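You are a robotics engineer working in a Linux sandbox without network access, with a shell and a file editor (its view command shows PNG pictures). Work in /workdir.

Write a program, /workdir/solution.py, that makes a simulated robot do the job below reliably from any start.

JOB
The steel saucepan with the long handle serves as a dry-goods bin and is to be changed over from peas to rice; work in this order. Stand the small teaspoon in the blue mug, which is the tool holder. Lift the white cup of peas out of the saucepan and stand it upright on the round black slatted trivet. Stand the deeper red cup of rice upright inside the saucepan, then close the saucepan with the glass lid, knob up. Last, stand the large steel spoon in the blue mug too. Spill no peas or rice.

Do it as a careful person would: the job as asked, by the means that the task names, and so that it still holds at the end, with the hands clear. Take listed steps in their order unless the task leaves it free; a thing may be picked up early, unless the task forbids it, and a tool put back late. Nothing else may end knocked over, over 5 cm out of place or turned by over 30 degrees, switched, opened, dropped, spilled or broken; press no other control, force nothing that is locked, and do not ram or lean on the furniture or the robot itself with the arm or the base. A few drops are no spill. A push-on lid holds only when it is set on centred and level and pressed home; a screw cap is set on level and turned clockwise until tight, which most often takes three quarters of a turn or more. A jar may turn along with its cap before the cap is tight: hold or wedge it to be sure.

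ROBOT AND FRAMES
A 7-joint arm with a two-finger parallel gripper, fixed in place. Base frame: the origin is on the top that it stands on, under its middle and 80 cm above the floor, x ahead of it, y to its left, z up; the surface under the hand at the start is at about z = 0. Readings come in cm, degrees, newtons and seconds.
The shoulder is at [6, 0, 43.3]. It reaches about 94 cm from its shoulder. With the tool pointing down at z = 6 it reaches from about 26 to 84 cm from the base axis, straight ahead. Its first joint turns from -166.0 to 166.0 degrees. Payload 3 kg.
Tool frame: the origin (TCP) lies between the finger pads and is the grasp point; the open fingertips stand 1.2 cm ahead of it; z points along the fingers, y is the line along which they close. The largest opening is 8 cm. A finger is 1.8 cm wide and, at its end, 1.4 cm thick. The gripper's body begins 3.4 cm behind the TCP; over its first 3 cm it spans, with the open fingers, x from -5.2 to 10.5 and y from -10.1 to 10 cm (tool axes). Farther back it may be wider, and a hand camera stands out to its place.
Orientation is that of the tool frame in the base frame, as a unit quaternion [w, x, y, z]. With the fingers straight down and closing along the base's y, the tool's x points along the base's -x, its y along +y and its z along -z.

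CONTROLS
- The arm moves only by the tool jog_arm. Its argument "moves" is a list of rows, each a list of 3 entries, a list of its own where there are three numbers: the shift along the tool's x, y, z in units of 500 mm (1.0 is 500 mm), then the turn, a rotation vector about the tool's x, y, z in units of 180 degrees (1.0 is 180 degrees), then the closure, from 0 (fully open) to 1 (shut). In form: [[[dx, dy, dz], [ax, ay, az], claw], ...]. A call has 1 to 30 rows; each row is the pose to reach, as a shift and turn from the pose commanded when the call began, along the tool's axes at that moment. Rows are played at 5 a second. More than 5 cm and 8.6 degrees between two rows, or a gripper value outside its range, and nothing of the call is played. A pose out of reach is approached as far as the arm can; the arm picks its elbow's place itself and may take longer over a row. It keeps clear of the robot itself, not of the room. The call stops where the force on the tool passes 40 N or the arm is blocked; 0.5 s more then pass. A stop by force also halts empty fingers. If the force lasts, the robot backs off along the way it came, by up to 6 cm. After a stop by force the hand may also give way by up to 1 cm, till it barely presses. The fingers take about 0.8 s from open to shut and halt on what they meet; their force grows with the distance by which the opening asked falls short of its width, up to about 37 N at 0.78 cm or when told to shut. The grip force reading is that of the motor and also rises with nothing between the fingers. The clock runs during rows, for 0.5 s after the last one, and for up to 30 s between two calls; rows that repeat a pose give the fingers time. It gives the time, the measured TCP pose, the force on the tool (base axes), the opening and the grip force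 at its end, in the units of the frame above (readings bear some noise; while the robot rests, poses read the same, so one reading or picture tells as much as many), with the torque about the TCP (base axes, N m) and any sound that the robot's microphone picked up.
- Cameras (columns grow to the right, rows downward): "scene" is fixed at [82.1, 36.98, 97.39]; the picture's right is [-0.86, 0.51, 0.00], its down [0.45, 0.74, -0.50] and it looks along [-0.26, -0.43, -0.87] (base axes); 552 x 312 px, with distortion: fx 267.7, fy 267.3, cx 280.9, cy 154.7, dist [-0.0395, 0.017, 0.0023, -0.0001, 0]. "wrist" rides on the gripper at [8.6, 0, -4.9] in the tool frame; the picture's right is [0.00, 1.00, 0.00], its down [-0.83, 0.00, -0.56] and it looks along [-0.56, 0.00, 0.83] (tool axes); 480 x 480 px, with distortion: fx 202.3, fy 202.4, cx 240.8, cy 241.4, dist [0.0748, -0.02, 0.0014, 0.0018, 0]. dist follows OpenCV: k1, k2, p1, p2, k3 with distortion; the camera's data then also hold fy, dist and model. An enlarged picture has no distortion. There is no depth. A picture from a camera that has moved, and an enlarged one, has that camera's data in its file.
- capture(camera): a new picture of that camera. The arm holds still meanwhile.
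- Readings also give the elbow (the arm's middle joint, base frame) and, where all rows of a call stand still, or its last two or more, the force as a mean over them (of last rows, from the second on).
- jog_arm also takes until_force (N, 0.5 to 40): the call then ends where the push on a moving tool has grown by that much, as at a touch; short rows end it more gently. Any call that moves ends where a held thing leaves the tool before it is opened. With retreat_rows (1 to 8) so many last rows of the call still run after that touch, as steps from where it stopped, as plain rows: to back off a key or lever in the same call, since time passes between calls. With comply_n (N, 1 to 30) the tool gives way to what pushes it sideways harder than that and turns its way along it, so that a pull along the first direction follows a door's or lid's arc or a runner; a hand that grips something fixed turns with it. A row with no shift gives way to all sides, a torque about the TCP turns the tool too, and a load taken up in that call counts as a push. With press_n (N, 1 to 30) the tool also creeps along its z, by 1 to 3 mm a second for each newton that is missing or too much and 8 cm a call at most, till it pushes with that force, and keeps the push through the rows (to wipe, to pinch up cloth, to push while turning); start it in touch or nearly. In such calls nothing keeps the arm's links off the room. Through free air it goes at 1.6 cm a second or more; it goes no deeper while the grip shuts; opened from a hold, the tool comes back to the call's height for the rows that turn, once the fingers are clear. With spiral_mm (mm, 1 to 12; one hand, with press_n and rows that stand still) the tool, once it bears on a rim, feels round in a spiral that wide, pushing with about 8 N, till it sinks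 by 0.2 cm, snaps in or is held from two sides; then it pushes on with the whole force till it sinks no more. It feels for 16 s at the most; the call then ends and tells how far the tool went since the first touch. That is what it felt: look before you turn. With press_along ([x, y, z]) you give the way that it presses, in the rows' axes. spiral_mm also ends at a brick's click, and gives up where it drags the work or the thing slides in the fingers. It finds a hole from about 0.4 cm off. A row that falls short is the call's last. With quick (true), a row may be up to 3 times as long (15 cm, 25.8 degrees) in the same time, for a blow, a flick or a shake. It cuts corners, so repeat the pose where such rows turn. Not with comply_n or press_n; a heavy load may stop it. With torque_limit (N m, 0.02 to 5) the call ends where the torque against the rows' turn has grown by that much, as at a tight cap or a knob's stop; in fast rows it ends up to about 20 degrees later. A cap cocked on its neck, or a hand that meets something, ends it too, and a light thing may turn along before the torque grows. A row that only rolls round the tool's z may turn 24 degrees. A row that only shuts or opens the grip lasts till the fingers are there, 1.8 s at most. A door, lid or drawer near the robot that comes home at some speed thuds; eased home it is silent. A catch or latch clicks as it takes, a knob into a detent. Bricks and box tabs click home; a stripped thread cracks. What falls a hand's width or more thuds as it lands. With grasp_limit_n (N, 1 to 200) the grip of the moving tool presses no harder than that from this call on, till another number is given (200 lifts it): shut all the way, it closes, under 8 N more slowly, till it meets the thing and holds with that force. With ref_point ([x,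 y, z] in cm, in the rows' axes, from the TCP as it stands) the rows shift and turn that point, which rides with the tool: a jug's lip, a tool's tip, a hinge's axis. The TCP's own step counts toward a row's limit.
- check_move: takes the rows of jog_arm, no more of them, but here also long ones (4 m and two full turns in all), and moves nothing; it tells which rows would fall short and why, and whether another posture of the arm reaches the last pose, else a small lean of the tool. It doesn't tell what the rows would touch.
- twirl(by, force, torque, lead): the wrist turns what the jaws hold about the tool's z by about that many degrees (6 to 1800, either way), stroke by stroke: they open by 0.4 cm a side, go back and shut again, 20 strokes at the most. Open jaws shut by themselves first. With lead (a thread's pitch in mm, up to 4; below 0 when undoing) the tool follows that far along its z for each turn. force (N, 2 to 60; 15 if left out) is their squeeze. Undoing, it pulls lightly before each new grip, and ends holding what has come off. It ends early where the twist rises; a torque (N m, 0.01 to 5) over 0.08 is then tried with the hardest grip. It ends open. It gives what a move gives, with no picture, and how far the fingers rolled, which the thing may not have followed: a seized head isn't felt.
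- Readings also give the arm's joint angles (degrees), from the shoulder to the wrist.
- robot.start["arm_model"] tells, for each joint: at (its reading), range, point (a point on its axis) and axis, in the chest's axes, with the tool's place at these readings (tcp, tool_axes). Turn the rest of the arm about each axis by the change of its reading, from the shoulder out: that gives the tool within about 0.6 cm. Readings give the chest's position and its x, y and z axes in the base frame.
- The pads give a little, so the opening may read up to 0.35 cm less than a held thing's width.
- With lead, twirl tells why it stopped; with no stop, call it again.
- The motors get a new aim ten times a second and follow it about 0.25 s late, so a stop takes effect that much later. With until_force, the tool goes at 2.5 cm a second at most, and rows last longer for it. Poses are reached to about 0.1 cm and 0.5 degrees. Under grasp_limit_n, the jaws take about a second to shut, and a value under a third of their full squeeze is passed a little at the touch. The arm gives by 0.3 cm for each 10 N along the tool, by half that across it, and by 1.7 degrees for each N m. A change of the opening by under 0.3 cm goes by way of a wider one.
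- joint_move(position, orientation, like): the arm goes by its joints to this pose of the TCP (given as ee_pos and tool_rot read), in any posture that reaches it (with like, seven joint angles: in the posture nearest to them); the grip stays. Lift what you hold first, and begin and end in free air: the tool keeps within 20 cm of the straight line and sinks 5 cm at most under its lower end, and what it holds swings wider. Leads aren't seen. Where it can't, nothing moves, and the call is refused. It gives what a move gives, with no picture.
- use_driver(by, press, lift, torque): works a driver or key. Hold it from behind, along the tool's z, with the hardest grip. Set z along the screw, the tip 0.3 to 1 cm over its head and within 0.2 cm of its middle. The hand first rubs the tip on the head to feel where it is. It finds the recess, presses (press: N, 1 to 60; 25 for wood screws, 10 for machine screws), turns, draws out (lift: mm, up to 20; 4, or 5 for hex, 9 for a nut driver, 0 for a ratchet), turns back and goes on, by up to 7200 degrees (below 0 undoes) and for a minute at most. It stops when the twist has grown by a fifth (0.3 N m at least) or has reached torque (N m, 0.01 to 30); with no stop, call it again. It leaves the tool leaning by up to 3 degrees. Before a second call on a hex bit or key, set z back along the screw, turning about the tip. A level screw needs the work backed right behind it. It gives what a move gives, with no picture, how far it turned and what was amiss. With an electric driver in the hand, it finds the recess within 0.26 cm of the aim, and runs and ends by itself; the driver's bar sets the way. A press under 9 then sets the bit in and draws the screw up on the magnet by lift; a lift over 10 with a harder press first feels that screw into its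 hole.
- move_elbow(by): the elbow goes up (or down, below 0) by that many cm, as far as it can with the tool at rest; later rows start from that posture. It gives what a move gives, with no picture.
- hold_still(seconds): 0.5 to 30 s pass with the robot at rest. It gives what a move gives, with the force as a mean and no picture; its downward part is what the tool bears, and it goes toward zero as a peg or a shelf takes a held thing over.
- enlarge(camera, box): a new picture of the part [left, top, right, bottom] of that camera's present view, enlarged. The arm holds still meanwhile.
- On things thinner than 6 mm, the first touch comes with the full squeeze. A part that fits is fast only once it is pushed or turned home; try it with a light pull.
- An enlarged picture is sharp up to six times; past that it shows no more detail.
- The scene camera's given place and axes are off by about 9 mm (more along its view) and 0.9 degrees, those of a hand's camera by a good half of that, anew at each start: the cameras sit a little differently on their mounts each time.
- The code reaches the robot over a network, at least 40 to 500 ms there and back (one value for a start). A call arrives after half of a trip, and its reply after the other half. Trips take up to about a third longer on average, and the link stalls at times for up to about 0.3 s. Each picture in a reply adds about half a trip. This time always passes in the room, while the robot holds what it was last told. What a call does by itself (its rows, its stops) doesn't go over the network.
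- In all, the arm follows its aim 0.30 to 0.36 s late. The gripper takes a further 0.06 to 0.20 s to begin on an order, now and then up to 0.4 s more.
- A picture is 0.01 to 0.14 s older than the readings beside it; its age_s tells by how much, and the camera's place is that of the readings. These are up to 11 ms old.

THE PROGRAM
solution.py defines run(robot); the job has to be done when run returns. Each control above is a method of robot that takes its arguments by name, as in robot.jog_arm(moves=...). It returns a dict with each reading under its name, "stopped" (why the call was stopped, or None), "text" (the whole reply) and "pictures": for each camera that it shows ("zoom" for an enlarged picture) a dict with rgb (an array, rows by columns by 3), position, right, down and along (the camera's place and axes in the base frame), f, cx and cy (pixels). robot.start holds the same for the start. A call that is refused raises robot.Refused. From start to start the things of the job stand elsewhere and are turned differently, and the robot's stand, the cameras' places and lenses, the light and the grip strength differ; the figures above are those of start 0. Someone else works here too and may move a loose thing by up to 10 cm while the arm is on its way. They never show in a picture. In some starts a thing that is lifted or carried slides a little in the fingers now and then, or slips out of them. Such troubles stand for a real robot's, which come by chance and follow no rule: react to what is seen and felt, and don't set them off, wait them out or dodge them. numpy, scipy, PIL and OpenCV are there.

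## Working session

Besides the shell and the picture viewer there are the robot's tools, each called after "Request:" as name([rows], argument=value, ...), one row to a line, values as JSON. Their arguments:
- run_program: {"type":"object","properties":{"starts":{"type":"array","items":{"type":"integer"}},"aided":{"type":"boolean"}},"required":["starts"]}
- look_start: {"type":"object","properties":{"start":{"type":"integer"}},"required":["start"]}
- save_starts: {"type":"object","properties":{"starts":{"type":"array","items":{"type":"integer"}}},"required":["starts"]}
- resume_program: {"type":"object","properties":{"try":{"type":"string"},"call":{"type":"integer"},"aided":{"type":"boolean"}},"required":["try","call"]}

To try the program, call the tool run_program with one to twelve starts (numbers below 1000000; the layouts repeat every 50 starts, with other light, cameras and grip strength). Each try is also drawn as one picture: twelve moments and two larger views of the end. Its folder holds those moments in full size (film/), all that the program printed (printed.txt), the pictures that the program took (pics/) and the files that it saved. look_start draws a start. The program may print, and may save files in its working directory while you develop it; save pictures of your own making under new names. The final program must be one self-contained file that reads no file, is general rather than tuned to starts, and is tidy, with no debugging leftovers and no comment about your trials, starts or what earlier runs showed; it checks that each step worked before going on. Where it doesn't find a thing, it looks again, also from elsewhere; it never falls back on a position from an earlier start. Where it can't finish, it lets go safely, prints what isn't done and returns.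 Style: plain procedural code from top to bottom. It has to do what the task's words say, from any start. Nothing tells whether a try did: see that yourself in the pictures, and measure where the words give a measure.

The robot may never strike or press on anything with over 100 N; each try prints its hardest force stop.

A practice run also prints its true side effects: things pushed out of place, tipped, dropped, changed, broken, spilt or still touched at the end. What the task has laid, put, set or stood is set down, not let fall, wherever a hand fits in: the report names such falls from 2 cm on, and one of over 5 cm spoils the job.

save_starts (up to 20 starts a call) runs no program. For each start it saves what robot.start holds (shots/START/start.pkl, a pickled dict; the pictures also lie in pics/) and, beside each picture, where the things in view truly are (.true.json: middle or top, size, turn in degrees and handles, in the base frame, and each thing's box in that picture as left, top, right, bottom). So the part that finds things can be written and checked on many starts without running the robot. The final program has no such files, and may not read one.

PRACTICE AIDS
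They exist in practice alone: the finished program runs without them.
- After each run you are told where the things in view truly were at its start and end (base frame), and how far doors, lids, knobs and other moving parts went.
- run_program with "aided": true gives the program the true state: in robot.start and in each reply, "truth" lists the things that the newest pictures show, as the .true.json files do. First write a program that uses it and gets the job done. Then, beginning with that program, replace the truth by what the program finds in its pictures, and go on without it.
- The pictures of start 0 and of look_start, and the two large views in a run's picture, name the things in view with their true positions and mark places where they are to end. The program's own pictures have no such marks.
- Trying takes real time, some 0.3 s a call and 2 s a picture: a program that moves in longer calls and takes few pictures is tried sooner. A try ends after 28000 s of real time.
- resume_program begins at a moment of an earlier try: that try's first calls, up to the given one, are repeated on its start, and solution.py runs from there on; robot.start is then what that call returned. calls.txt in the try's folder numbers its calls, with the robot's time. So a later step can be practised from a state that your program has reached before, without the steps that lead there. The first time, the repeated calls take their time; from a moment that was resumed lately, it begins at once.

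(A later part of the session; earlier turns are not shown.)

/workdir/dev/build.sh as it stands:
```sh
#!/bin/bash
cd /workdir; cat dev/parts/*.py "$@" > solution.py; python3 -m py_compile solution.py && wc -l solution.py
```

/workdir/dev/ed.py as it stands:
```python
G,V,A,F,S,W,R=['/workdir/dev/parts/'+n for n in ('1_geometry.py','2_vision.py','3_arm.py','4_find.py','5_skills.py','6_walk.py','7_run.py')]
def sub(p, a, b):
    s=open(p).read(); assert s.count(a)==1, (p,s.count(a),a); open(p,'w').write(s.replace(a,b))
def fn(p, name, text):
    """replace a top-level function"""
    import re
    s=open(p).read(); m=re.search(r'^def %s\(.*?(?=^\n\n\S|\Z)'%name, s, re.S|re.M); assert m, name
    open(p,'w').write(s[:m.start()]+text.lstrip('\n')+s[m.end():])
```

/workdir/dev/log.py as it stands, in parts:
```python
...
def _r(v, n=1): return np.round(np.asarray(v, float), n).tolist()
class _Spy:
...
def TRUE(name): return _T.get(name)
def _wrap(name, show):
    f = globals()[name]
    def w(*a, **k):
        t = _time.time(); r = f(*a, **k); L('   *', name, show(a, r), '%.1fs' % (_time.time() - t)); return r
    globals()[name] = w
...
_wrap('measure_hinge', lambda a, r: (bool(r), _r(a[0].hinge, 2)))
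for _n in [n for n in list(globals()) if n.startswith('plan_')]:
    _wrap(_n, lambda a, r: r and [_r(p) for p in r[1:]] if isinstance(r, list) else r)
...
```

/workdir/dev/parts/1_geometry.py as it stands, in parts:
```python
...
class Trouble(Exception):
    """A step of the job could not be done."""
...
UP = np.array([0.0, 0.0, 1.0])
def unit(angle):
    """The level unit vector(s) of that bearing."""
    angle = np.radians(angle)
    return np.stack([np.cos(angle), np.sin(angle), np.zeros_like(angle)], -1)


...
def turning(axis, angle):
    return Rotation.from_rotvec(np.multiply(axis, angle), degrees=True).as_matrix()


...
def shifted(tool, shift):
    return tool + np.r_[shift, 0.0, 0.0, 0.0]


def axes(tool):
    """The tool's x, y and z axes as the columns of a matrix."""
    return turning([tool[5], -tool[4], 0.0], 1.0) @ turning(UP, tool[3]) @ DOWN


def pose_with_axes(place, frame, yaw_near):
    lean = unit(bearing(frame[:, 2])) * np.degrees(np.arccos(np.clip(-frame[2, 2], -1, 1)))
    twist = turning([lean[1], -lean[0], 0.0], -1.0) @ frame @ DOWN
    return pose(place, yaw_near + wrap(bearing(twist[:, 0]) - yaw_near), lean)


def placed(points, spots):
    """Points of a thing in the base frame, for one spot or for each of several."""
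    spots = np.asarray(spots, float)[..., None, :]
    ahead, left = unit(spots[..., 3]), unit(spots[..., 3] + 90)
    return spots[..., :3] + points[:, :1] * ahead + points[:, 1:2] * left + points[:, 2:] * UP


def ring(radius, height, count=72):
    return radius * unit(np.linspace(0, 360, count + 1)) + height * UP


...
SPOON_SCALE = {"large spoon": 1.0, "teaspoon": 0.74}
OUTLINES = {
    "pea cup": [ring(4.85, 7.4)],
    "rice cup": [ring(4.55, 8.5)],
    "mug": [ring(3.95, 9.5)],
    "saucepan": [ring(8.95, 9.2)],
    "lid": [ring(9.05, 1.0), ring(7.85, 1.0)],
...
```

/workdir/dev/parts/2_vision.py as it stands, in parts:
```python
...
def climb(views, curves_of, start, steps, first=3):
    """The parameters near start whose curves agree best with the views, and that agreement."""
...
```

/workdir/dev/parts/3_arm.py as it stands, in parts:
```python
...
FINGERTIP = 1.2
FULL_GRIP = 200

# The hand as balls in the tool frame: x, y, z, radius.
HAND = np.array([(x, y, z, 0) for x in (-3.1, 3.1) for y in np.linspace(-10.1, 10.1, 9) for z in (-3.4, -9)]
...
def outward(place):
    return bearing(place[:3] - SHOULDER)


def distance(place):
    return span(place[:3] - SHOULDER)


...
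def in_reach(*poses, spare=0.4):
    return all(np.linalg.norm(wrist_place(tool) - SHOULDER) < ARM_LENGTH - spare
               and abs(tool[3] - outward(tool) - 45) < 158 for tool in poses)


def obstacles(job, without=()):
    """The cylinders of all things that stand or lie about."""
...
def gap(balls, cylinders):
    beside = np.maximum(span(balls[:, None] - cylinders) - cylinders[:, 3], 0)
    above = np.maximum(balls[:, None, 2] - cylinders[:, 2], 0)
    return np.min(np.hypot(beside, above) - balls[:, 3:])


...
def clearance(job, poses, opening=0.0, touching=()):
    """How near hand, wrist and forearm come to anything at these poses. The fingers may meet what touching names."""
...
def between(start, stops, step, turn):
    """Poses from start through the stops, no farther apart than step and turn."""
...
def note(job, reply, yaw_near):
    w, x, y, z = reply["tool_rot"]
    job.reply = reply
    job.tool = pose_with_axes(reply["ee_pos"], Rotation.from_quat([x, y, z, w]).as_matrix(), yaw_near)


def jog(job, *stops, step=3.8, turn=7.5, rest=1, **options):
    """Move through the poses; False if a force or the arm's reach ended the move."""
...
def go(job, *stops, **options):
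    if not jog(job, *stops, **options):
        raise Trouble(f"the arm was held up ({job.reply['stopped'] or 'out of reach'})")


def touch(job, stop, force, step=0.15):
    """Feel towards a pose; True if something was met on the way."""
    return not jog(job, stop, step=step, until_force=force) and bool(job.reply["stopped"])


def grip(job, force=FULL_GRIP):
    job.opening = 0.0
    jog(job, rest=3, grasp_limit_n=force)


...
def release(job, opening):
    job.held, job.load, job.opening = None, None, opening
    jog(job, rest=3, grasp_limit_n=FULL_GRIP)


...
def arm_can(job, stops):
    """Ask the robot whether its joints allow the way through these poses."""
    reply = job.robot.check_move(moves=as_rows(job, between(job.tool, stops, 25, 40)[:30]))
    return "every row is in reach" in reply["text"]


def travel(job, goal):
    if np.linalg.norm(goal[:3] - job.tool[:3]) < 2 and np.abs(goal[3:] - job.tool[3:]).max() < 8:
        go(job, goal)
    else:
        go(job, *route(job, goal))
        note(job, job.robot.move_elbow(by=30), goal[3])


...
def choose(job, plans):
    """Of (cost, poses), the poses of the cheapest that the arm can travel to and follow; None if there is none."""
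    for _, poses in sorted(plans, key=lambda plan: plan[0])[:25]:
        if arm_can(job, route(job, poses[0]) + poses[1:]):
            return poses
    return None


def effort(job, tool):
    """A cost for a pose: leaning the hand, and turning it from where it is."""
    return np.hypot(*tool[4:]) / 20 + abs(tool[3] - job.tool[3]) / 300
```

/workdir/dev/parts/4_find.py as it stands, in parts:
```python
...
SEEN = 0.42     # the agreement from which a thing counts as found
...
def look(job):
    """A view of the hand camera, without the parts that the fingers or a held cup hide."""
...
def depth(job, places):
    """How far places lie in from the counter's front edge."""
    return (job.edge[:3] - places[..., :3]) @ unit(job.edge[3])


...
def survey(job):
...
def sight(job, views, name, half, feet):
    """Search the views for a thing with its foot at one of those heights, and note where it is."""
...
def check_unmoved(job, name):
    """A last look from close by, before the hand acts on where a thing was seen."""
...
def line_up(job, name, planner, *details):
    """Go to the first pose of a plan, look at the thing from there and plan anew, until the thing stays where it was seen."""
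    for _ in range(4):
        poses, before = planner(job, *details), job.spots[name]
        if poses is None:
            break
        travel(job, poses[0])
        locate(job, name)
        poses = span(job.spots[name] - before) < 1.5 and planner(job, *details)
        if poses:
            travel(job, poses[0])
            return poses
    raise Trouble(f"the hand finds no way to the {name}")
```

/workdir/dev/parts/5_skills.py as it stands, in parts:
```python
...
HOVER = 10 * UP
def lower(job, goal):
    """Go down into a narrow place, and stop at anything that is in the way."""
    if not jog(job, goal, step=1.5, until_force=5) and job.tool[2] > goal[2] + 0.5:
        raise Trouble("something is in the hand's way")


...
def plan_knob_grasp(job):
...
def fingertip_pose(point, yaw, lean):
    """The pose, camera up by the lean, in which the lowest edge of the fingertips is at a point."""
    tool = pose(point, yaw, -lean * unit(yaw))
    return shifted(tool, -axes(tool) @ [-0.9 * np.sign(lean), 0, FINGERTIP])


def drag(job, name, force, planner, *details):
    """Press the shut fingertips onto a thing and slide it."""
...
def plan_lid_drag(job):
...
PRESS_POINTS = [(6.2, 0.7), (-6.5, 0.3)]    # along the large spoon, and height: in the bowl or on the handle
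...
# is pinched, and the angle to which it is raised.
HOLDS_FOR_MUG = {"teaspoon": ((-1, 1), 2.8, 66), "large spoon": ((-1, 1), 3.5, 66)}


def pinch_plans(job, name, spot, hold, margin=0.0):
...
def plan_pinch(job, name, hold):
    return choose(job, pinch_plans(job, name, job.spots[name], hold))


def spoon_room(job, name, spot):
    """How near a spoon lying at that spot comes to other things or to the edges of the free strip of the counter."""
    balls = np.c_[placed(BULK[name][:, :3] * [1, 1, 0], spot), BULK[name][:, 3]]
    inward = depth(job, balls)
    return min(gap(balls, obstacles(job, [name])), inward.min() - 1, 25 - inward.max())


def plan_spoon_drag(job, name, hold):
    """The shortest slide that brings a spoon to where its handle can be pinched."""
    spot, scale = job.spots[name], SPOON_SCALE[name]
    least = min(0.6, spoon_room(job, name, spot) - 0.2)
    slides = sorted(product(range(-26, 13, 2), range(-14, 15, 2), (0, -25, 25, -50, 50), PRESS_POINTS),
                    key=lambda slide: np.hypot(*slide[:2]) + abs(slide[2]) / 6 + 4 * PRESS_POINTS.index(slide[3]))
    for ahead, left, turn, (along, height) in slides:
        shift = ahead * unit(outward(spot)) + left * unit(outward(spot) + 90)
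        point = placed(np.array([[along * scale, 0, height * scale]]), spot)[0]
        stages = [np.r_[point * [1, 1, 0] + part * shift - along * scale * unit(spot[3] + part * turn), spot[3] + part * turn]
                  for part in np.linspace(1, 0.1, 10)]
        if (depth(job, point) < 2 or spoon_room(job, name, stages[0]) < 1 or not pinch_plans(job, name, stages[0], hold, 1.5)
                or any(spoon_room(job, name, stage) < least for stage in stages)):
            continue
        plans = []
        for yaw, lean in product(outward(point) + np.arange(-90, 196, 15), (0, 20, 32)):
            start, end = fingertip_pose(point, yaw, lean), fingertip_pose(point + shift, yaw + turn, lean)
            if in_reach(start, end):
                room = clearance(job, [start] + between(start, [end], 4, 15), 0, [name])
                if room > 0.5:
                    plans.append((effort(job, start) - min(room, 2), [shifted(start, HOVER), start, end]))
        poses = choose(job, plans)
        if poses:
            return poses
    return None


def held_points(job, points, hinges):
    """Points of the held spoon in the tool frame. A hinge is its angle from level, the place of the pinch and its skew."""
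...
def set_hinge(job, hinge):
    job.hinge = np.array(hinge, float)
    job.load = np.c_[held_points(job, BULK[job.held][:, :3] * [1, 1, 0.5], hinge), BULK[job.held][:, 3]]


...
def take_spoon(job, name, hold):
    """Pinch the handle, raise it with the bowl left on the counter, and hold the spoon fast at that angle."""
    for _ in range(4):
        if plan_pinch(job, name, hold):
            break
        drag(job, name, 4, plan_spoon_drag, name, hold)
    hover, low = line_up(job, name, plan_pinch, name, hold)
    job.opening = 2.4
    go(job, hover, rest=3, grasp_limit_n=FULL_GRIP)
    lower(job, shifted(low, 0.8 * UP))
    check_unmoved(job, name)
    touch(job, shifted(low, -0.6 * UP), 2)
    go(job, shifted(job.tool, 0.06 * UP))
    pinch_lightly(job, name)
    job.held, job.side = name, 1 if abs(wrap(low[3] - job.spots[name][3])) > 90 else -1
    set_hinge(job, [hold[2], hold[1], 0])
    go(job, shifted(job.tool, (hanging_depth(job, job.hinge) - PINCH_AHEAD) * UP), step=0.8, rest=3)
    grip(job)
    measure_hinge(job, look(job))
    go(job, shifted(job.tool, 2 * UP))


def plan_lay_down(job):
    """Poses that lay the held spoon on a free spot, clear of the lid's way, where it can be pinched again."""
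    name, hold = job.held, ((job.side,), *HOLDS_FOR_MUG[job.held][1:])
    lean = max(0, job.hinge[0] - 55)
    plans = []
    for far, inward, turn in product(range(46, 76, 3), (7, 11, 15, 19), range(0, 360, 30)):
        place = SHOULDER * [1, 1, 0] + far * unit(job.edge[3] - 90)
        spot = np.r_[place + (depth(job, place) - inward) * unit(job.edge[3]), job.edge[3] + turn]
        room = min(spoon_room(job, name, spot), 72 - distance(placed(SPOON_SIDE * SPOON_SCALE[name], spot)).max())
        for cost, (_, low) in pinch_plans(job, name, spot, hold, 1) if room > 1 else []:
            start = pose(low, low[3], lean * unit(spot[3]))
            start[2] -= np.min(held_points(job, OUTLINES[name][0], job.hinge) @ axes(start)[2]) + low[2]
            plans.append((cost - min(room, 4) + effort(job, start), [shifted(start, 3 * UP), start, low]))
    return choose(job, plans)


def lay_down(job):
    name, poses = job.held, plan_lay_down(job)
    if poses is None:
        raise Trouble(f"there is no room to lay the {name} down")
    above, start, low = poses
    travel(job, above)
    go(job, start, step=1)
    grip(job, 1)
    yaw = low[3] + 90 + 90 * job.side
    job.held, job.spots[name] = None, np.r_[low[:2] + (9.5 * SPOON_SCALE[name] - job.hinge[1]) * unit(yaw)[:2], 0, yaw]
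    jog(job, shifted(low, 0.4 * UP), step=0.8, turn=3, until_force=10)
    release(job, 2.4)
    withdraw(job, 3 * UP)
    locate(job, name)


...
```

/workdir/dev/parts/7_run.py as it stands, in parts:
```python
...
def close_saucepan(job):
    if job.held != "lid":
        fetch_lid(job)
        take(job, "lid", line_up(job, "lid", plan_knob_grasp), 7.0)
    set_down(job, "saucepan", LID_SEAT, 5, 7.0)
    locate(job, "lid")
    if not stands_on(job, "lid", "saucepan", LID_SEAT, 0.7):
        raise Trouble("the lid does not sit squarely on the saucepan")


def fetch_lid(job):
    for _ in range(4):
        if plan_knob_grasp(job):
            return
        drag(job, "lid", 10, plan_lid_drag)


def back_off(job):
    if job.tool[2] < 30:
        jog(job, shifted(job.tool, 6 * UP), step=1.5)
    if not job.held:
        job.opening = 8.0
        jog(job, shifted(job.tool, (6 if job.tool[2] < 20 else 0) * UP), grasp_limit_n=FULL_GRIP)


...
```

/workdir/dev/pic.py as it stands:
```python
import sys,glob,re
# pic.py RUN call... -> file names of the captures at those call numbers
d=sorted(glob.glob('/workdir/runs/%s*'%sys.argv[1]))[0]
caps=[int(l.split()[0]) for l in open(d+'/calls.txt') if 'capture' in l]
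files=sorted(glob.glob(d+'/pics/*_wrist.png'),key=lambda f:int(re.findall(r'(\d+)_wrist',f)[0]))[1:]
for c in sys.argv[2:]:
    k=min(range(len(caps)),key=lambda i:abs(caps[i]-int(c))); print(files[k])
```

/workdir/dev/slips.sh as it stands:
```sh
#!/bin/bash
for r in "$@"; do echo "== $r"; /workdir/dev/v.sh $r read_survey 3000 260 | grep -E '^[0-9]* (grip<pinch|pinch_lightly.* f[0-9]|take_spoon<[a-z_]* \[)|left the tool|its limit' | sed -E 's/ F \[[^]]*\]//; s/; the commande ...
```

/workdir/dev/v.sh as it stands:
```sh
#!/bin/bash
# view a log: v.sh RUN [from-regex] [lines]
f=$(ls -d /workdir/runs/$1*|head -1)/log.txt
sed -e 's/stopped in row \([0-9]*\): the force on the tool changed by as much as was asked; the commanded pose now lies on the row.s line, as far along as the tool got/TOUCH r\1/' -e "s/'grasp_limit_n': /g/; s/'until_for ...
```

```bash
cd /workdir
python3 - <<'EOF'
import sys; sys.path.insert(0,'dev')
from ed import *
fn(S,'pinch_lightly','''
def pinch_lightly(job, name, low):
    """Press a handle flat, then close on its edges so lightly that the spoon can swing in the fingers."""
    touch(job, low, 3)
    go(job, shifted(low, 1.0 * UP), step=0.2)
    width = HANDLE_WIDTHS[name]
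    job.opening = 2.4
    jog(job, rest=2)
    touch(job, shifted(low, -0.6 * UP), 2)
    for _ in range(10):
        job.opening = width
        if not jog(job, rest=3) and job.tool[2] > low[2] + 0.1:
            break
        if 1.2 < job.reply["finger_force"] < 3.6:
            return
        job.opening, width = width + 0.5, width + min(job.reply["finger_force"] - 2.4, 5) / 80
        jog(job, rest=2)
    release(job, 2.4)
    raise Trouble(f"the fingers get no hold on the handle of the {name}")
''')
sub(S,'''    job.opening = 2.4
    go(job, hover, rest=3, grasp_limit_n=FULL_GRIP)
    lower(job, shifted(low, 0.8 * UP))
    check_unmoved(job, name)
    touch(job, shifted(low, -0.6 * UP), 2)
    go(job, shifted(job.tool, 0.06 * UP))
    pinch_lightly(job, name)
''','''    job.opening = FINGERS_TOGETHER
    go(job, hover, rest=3, grasp_limit_n=FULL_GRIP)
    lower(job, shifted(low, 1.2 * UP))
    check_unmoved(job, name)
    pinch_lightly(job, name, low)
''')
sub(S,'''    job.opening = 0.0
    go(job, hover''','''    job.opening = FINGERS_TOGETHER
    go(job, hover''')
sub(A,'FULL_GRIP = 200\n','FULL_GRIP = 200\nFINGERS_TOGETHER = 0.2\n')
sub(S,'''((-1, 1), 2.8, 66), "large spoon": ((-1, 1), 3.5, 66)}
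''','''((-1, 1), 3.2, 64), "large spoon": ((-1, 1), 4.2, 64)}
HANDLE_WIDTHS = {"teaspoon": 0.88, "large spoon": 1.16}
''')
EOF
cat > dev/t_pivot.py <<'EOF'

def run(robot):
    robot = _Spy(robot)
    job = SimpleNamespace(robot=robot, mount=np.zeros(6), spots={}, in_mug=[], held=None, load=None, opening=8.0)
    joints = robot.start["joint angles"]
    note(job, robot.start, joints[0] + joints[2] - joints[6])
    survey(job)
    for name, true, es in (("teaspoon", "teaspoon", (3.2, 3.2, 3.2, 1.6, 1.6, 4, 4)), ("large spoon", "spoon", (4.2, 4.2, 4.2, 1.4, 1.4, 1.4, 4.2))):
        out = []
        for e in es:
          t0 = TRUE(true)[2]
          try:
            take_spoon(job, name, ((-1, 1), e, 64))
            out.append("e%.1f r%d>%d" % (e, t0, TRUE(true)[2]))
            lay_down(job)
          except Trouble as t:
            out.append("e%.1f r%d %s" % (e, t0, str(t)[4:30])); back_off(job)
            if job.held: break
        print(name, "; ".join(out))
EOF
dev/build.sh dev/log.py dev/t_pivot.py
```

```text
1095 solution.py
```

Request:
run_program(starts=[3,26], aided=true)

```text
start 3: the program ran to its end; ended at 892 s after 475 calls; force stops 0; side effects: none; picture: runs/039_start3/film.png
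truly, at the start (base frame, cm): teaspoon middle [74.0, 3.0, 0.7], turned 180.0 degrees; mug middle [80.0, -22.8, 4.8], turned -90.0 degrees; cup of peas middle [62.0, -19.0, 4.3], turned 180.0 degrees; trivet middle [25.9, 2.2, 0.9], turned -112.0 degrees; cup of rice middle [44.2, -11.2, 4.3], turned 85.0 degrees; saucepan middle [62.0, -27.3, 4.9], turned -90.0 degrees; saucepan lid middle [96.3, 1.9, 2.9], turned -113.0 degrees; spoon middle [61.3, 2.1, 0.9], turned -75.0 degrees
truly, at the end (base frame, cm): teaspoon middle [74.9, 6.6, 0.7], turned 0.0 degrees; mug middle [80.0, -22.8, 4.8], turned -90.0 degrees; cup of peas middle [62.0, -19.0, 4.3], turned 180.0 degrees; trivet middle [25.9, 2.2, 0.9], turned -112.0 degrees; cup of rice middle [44.2, -11.2, 4.3], turned 85.0 degrees; saucepan middle [62.0, -27.3, 4.9], turned -90.0 degrees; saucepan lid middle [96.3, 1.9, 2.9], turned -113.0 degrees; spoon middle [60.8, 2.9, 0.9], turned -29.0 degrees
truly, parts that move: left pot cupboard door turns from 0 (shut) to 108 (open) degrees: 0 at the start, 0 to 0 on the way, 0 at the end; right pot cupboard door turns from 0 (shut) to 108 (open) degrees: 0 at the start, 0 to 0 on the way, 0 at the end
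teaspoon e3.2 r0 fingers get no hold on the; e3.2 r5>82; e3.2 r0>59; e1.6 r5>60; e1.6 r4>59; e4.0 r5>58; e4.0 r5>50
large spoon e4.2 r0>60; e4.2 r0>59; e4.2 r3>60; e1.4 r0>63; e1.4 r5>63; e1.4 r4>63; e4.2 r4>59

start 26: the program ran to its end; ended at 870 s after 464 calls; force stops 0; side effects: none; picture: runs/039_start26/film.png
truly, at the start (base frame, cm): teaspoon middle [50.7, 8.1, 0.7], turned 10.0 degrees; mug middle [71.3, -22.6, 4.8], turned 91.0 degrees; cup of peas middle [57.0, -19.0, 4.3], turned 180.0 degrees; trivet middle [25.9, 3.4, 0.9], turned -23.0 degrees; cup of rice middle [39.3, -23.2, 4.3], turned -23.0 degrees; saucepan middle [57.0, -27.3, 4.9], turned -90.0 degrees; saucepan lid middle [91.7, -1.3, 2.9], turned 6.0 degrees; spoon middle [72.2, 2.4, 0.9], turned 74.0 degrees; aluminium pot middle [15.0, -41.5, 18.4], turned -180.0 degrees; left burner knob middle [15.0, -18.9, 5.1], turned to 0.0 degrees (shut 0.0, open 160.0); quail egg middle [12.9, -46.3, 20.3], turned -171.0 degrees; burner cap middle [15.0, -41.5, 10.8], turned 180.0 degrees; pan support middle [13.7, -41.5, 11.0], turned 180.0 degrees; skimmer middle [6.3, -38.5, 24.2], turned 149.0 degrees; pestle middle [45.0, -55.0, 1.9], turned -180.0 degrees
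truly, at the end (base frame, cm): teaspoon middle [51.1, 7.2, 0.7], turned 0.0 degrees; mug middle [71.3, -22.6, 4.8], turned 91.0 degrees; cup of peas middle [57.0, -19.0, 4.3], turned 180.0 degrees; trivet middle [25.9, 3.4, 0.9], turned -23.0 degrees; cup of rice middle [39.3, -23.2, 4.3], turned -23.0 degrees; saucepan middle [57.0, -27.3, 4.9], turned -90.0 degrees; saucepan lid middle [91.7, -1.3, 2.9], turned 6.0 degrees; spoon middle [64.1, -1.2, 0.9], turned -180.0 degrees; garlic bulb middle [88.0, -21.0, 4.4], turned -160.0 degrees; mortar middle [75.0, -38.0, 4.3], turned 180.0 degrees; wooden board middle [98.0, -25.0, 0.9], turned -178.0 degrees; carrot middle [98.0, -31.0, 3.4], turned -172.0 degrees; onion middle [108.0, -20.0, 5.7], turned -180.0 degrees
truly, parts that move: left burner knob turns from 0 (shut) to 160 (open) degrees: 0 at the start, 0 to 0 on the way, 0 at the end
teaspoon e3.2 r0>56; e3.2 r4>59; e3.2 r5>60; e1.6 r0>60; e1.6 r5>59; e4.0 r5>58; e4.0 r0>57
large spoon e4.2 r0>59; e4.2 r0>59; e4.2 r0>60; e1.4 r3>63; e1.4 r4>63; e1.4 r4>63; e4.2 r4>60
```

```bash
cd /workdir
cat > dev/parts/6_walk.py <<'EOF'


# ---------------------------------------------------------------- a lid beyond the hand's reach
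#
# The large spoon walks it closer: the bowl slips under the rim, raises it, and swings the lid about its far edge.

HOLD_FOR_WALKING = ((1,), 1.4, 80)
SKIRT = 8.05    # the radius of the ring on which the lid stands
BOWL = np.vstack([ring(part, 0, 36) * [3.15, 1.95, 0] + [6.3, 0, 4.3 - np.sqrt(4.3 ** 2 - (3.15 * part) ** 2)]
                  for part in np.linspace(0, 1, 9)])


def bowl_pose(job, edge, toward, heading, pitch, roll):
    """The pose in which the spoon's bowl rests on the counter, with its foremost point towards a bearing at the edge."""
    hinge = np.r_[pitch + 45, job.hinge[1:]]
    frame = turning(UP, heading) @ turning([0, 1, 0], pitch) @ turning([1, 0, 0], roll) @ turning([0, 1, 0], -hinge[0])
    frame = frame * [1, -1, -1]
    bowl = held_points(job, BOWL, hinge) @ frame.T
    front = bowl[np.argmax(bowl @ unit(toward))]
    return pose_with_axes(np.r_[edge[:2] - front[:2], -bowl[:, 2].min()], frame, heading + 180)


def resting_pose(job, centre):
    """The pose in which the bowl waits in front of the lid, a little to the side of the counter's edge."""
    heading = outward(centre) - 15
    return bowl_pose(job, centre[:3] - 13 * unit(heading), heading, heading, 38, 0)


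def stroke_poses(job, toward, swing, heading):
    """The poses of one stroke, which comes at the lid's middle along a bearing and then swings that bearing round."""
    centre, slanting = job.spots["lid"][:3], toward - heading
    pitch, roll = 36 - abs(slanting) / 5, -np.sign(slanting) * np.interp(abs(slanting), (0, 30, 60), (0, 22, 36))
    level = -slanting / 8
    far_edge = centre + SKIRT * unit(toward)
    poses = [bowl_pose(job, centre - 11 * unit(toward), toward, heading, pitch + 2, roll)]
    for part in np.linspace(0, 1, 5):
        edge = centre - (8.3 - 0.2 * part) * unit(toward)
        poses.append(bowl_pose(job, edge, toward, heading, pitch + part * (11 - pitch), roll + part * (level - roll)))
    for turned, length in [(toward + swing * part, 16.15) for part in np.linspace(0.2, 1, 5)] + [(toward + swing, 19)]:
        poses.append(bowl_pose(job, far_edge - length * unit(turned), turned, heading, 11, -(turned - heading) / 8))
    return poses


def remoteness(job, centre):
    """A cost for the lid's place: far away, or off the free lane along the counter's front."""
    crowding = max(0, 3 - gap(np.array([[*centre[:3], 9]]), obstacles(job, ["lid"])))
    return distance(centre) + 0.04 * (depth(job, centre) - 10) ** 2 + 2 * crowding


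def plan_stroke(job):
    """The poses of the most useful stroke that the arm can make, ending with the bowl before the lid's new place."""
    centre, ahead = job.spots["lid"][:3], outward(job.spots["lid"])
    strokes = []
    for toward, swing in product(ahead + np.arange(-90, 91, 10), (-40, -30, -20, 20, 30, 40)):
        after = centre + SKIRT * (unit(toward) - unit(toward + swing))
        contacts = centre + SKIRT * unit(toward) - 18 * unit(toward + np.array([0, swing]))
        if depth(job, contacts).min() > 1 and depth(job, contacts).max() < 25 and 5 < depth(job, after) < 18:
            for heading in ahead + np.arange(-40, 41, 10):
                slanting = max(abs(toward - heading), abs(toward + swing - heading))
                cost = remoteness(job, after) + max(0, slanting - 30) / 50 + abs(heading - ahead) / 200
                if slanting <= MOST_SLANTING and remoteness(job, after) < remoteness(job, centre) - 0.3:
                    strokes.append((cost, toward, swing, heading, after))
    for _, toward, swing, heading, after in sorted(strokes, key=lambda stroke: stroke[0]):
        poses = stroke_poses(job, toward, swing, heading)
        if in_reach(*poses, spare=0.2) and clearance(job, poses) > 0.5 and arm_can(job, poses[:2] + poses[5::3]):
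            job.stroke = (round(toward - ahead), swing, round(heading - ahead), after.round(1))
            return poses + [resting_pose(job, after)]
    return None


MOST_SLANTING = 61


def measure_resting_spoon(job, view):
    """See where the fingers have the handle, while the bowl rests on the counter."""
    edge, frame, angles = OUTLINES[job.held][0][27:-27], axes(job.tool), np.arange(60, 100, 0.25)

    def hinges(trials):
        pinches = np.linspace(-1, 4, 11)
        lows = [(held_points(job, BOWL, np.c_[angles, 0 * angles + pinch, 0 * angles]) @ frame[2]).min(1) for pinch in pinches]
        resting = angles[abs(np.array(lows) + job.tool[2]).argmin(1)]
        return np.c_[np.interp(trials[:, 0], pinches, resting), trials]

    best, score = climb([view], lambda trials: [job.tool[:3] + held_points(job, edge, hinges(trials)) @ frame.T],
                        job.hinge[1:], (0.15, 0.5), 7)
    if score > SEEN:
        set_hinge(job, hinges(best[None])[0])
    return score > SEEN


def walk_lid(job):
    if job.held and (job.side < 0 or job.hinge[1] > 2.5):
        lay_down(job, HOLD_FOR_WALKING)
    if not job.held:
        take_spoon(job, "large spoon", HOLD_FOR_WALKING)
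    rest = resting_pose(job, job.spots["lid"])
    above = shifted(rest, 4 * UP)
    travel(job, above)
    sight(job, [look(job)], "lid", 12, (0,))
    rest = resting_pose(job, job.spots["lid"])
    go(job, shifted(rest, 4 * UP), rest, step=1)
    for _ in range(30):
        grip(job, 1)
        go(job, rest, step=0.8, turn=4, rest=2)
        grip(job)
        view = look(job)
        measure_resting_spoon(job, view)
        if not sight(job, [view], "lid", 12, (0,)):
            raise Trouble("the lid is not in sight of the spoon")
        if distance(job.spots["lid"]) < 91:
            return
        poses = plan_stroke(job)
        if poses is None:
            raise Trouble("the lid is beyond the reach of the spoon")
        *poses, rest = poses
        go(job, shifted(job.tool, 2.5 * UP), shifted(poses[0], 2.5 * UP), step=2, turn=6)
        go(job, *poses, step=0.6, turn=4)
EOF
python3 - <<'EOF'
import sys; sys.path.insert(0,'dev')
from ed import *
sub(S,'''    for _ in range(4):
        if plan_pinch(job, name, hold):
            break
        drag(job, name, 4, plan_spoon_drag, name, hold)
''','''    for _ in range(4):
        if plan_pinch(job, name, hold):
            break
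        if plan_pinch(job, name, HOLDS_FOR_MUG[name]):
            take_spoon(job, name, HOLDS_FOR_MUG[name])
            lay_down(job, hold)
        else:
            drag(job, name, 4, plan_spoon_drag, name)
''')
fn(S,'plan_spoon_drag','''
def plan_spoon_drag(job, name):
    """The shortest slide that brings a spoon to where its handle can be pinched."""
    spot, scale = job.spots[name], SPOON_SCALE[name]
    least = min(0.6, spoon_room(job, name, spot) - 0.2)
    slides = sorted(product(range(-26, 13, 2), range(-14, 15, 2), PRESS_POINTS),
                    key=lambda slide: np.hypot(*slide[:2]) + 4 * PRESS_POINTS.index(slide[2]))
    for ahead, left, (along, height) in slides:
        shift = ahead * unit(outward(spot)) + left * unit(outward(spot) + 90)
        point = placed(scale * np.array([[along, 0, height]]), spot)[0]
        stages = [spot + np.r_[part * shift, 0] for part in np.linspace(1, 0.1, 10)]
        if (depth(job, point) < 2 or spoon_room(job, name, stages[0]) < 1
                or not pinch_plans(job, name, stages[0], HOLDS_FOR_MUG[name], 1.5)
                or any(spoon_room(job, name, stage) < least for stage in stages)):
            continue
        plans = []
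        for yaw, lean in product(outward(point) + np.arange(-90, 196, 15), (0, 20, 32, 40)):
            start = fingertip_pose(point, yaw, lean)
            end = shifted(start, shift)
            room = clearance(job, [start] + between(start, [end], 4, 15), 0, [name]) if in_reach(start, end) else 0
            if room > 0.5:
                plans.append((effort(job, start) - min(room, 2), [shifted(start, HOVER), start, end]))
        poses = choose(job, plans)
        if poses:
            return poses
    return None
''')
sub(S,'''def plan_lay_down(job):
    """Poses that lay the held spoon on a free spot, clear of the lid's way, where it can be pinched again."""
    name, hold = job.held, ((job.side,), *HOLDS_FOR_MUG[job.held][1:])
    lean = max(0, job.hinge[0] - 55)
''','''def plan_lay_down(job, hold):
    """Poses that lay the held spoon on a free spot, clear of the lid's way, where it can be taken with that hold."""
    name, lean = job.held, max(0, job.hinge[0] - 55)
''')
sub(S,'''        for cost, (_, low) in pinch_plans(job, name, spot, hold, 1) if room > 1 else []:
''','''        if room < 1 or not pinch_plans(job, name, spot, hold, 1.5):
            continue
        for cost, (_, low) in pinch_plans(job, name, spot, ((job.side,), job.hinge[1], 0), 0.5):
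''')
sub(S,'''def lay_down(job):
    name, poses = job.held, plan_lay_down(job)''','''def lay_down(job, hold):
    name, poses = job.held, plan_lay_down(job, hold)''')
sub(S,'''        lay_down(job)
''','''        lay_down(job, HOLDS_FOR_MUG[name])
''')
fn(R,'fetch_lid','''
def fetch_lid(job):
    """Bring the lid to where the hand reaches its knob."""
    for _ in range(6):
        if distance(job.spots["lid"]) > 90 and not plan_lid_drag(job):
            walk_lid(job)
        if job.held:
            lay_down(job, HOLDS_FOR_MUG[job.held])
        if plan_knob_grasp(job):
            return
        drag(job, "lid", 10, plan_lid_drag)
''')
sub('dev/log.py',"for _n in [","_wrap('measure_resting_spoon', lambda a, r: (bool(r), _r(a[0].hinge, 2)))\n_wrap('plan_stroke', lambda a, r: r and a[0].stroke)\nfor _n in [")
sub('dev/log.py',"n.startswith('plan_')]","n.startswith('plan_') and n != 'plan_stroke']")
EOF
cat > dev/t_walk.py <<'EOF'

def run(robot):
    robot = _Spy(robot)
    job = SimpleNamespace(robot=robot, mount=np.zeros(6), spots={}, in_mug=[], held=None, load=None, opening=8.0)
    joints = robot.start["joint angles"]
    note(job, robot.start, joints[0] + joints[2] - joints[6])
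    survey(job)
    job.in_mug = ["teaspoon"]
    try: walk_lid(job)
    except Trouble as t: print(t)
EOF
cat > dev/w.sh <<'EOF'
#!/bin/bash
# strokes of a run
for r in "$@"; do echo "== $r"; /workdir/dev/v.sh $r read_survey 5000 330 | grep -E "measure_resting|plan_stroke|search \('lid|walk_lid.*(stopped|OOR|TOUCH)" | python3 -c "
import sys,re
out=''
for l in sys.stdin:
    l=l.strip()
    if 'measure_rest' in l: print(out); out=re.sub(r'.*spoon \((\w)\w*,(.*)\).*',r'\1\2',l)
    elif 'search' in l: out+=re.sub(r'.*lid.,\[([-\d.]*),([-\d.]*),.*\],([\d.]*)\).*',r' lid \1,\2 (\3)',l)
    elif 'plan_stroke' in l: out+=' -> '+re.sub(r'.*stroke ','',l).replace('array','').replace(',0. ]','').replace(' ','')
    else: out+='\n   !'+re.sub(r'F \[.*?\]|; the commanded.*?one','',l)[:200]
print(out)"; done
EOF
chmod +x dev/w.sh; dev/build.sh dev/log.py dev/t_walk.py
```

```text
1215 solution.py
```

Request:
run_program(starts=[14], aided=true)

```text
start 14: the program ran to its end; ended at 227 s after 91 calls; force stops 0; side effects: dessert spoon is still touched; picture: runs/040_start14/film.png
truly, at the start (base frame, cm): teaspoon middle [82.1, 0.0, 0.7], turned -79.0 degrees; mug middle [92.3, -25.1, 4.8], turned -92.0 degrees; cup of peas middle [77.0, -19.0, 4.3], turned 180.0 degrees; trivet middle [40.1, 2.4, 0.9], turned -8.0 degrees; cup of rice middle [59.5, -21.8, 4.3], turned 30.0 degrees; saucepan middle [77.0, -27.4, 4.9], turned -90.0 degrees; saucepan lid middle [114.0, 3.3, 2.9], turned 135.0 degrees; spoon middle [69.3, 4.2, 0.9], turned -125.0 degrees; skimmer middle [26.3, -38.5, 24.2], turned 149.0 degrees; quail egg middle [32.8, -46.3, 20.3], turned -171.0 degrees; aluminium pot middle [35.0, -41.5, 18.4], turned 180.0 degrees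; quail egg middle [32.1, -44.4, 18.3], turned 93.0 degrees; quail egg middle [34.6, -44.6, 19.0], turned -111.0 degrees; quail egg middle [34.4, -41.9, 17.7], turned 29.0 degrees; quail egg middle [37.2, -40.8, 18.1], turned -32.0 degrees; quail egg middle [36.8, -45.9, 20.0], turned 25.0 degrees
truly, at the end (base frame, cm): teaspoon middle [82.1, 0.0, 0.7], turned -79.0 degrees; mug middle [92.3, -25.1, 4.8], turned -92.0 degrees; cup of peas middle [77.0, -19.0, 4.3], turned 180.0 degrees; trivet middle [40.1, 2.4, 0.9], turned -8.0 degrees; cup of rice middle [59.5, -21.8, 4.3], turned 30.0 degrees; saucepan middle [77.0, -27.4, 4.9], turned -90.0 degrees; saucepan lid middle [107.9, -1.9, 2.9], turned -179.0 degrees; spoon middle [88.7, -7.5, 6.3], turned -29.0 degrees; garlic bulb middle [108.0, -21.0, 4.4], turned -160.0 degrees; mortar middle [95.0, -38.0, 4.3], turned 180.0 degrees; wooden board middle [118.0, -25.0, 0.9], turned -178.0 degrees; carrot middle [118.0, -31.0, 3.4], turned -172.0 degrees
truly, parts that move: left burner knob turns from 0 (shut) to 160 (open) degrees: 0 at the start, 0 to 0 on the way, 0 at the end; right pot cupboard door turns from 0 (shut) to 108 (open) degrees: 0 at the start, 0 to 0 on the way, 0 at the end; left pot cupboard door turns from 0 (shut) to 108 (open) degrees: 0 at the start, 0 to 0 on the way, 0 at the end
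the large spoon slipped out of the fingers
```

```bash
cd /workdir && dev/w.sh 040
```

```text
== 040
 lid 113.97,3.29 (0.71)
T[81.36,0.93,-0.5] lid 113.95,3.31 (0.74) -> (-50,30,0,([111.7,-0.2,0.]))3.0s
F[81.36,0.93,-0.5] lid 111.72,-0.61 (0.74) -> (40,-40,-20,([109.9,4.6,0.]))3.1s
T[82.82,0.91,0.25] lid 110.77,1.31 (0.75) -> (-60,30,-20,([107.9,-1.7,0.]))2.6s
T[82.08,0.91,-1.31] lid 107.77,-1.84 (0.73) -> (30,-30,-20,([106.8,2.2,0.]))2.2s
F[82.08,0.91,-1.31] lid 107.85,-1.87 (0.74) -> (30,-30,-20,([106.8,2.2,0.]))2.1s
```

```bash
cd /workdir && wc -l dev/parts/*.py && ls dev
```

```text
  121 dev/parts/1_geometry.py
  153 dev/parts/2_vision.py
  197 dev/parts/3_arm.py
  157 dev/parts/4_find.py
  345 dev/parts/5_skills.py
  117 dev/parts/6_walk.py
   67 dev/parts/7_run.py
 1157 total
a.png
b.png
base.py
build.sh
cal.py
data.py
ed.py
lib.py
log.py
m0.png
m1.png
mont.py
parts
pic.py
q.sh
see.py
slips.sh
t_elbow.py
t_grip.py
t_pivot.py
t_seat.py
t_see.py
t_walk.py
tile.py
truth.py
util.py
v.sh
w.sh
```

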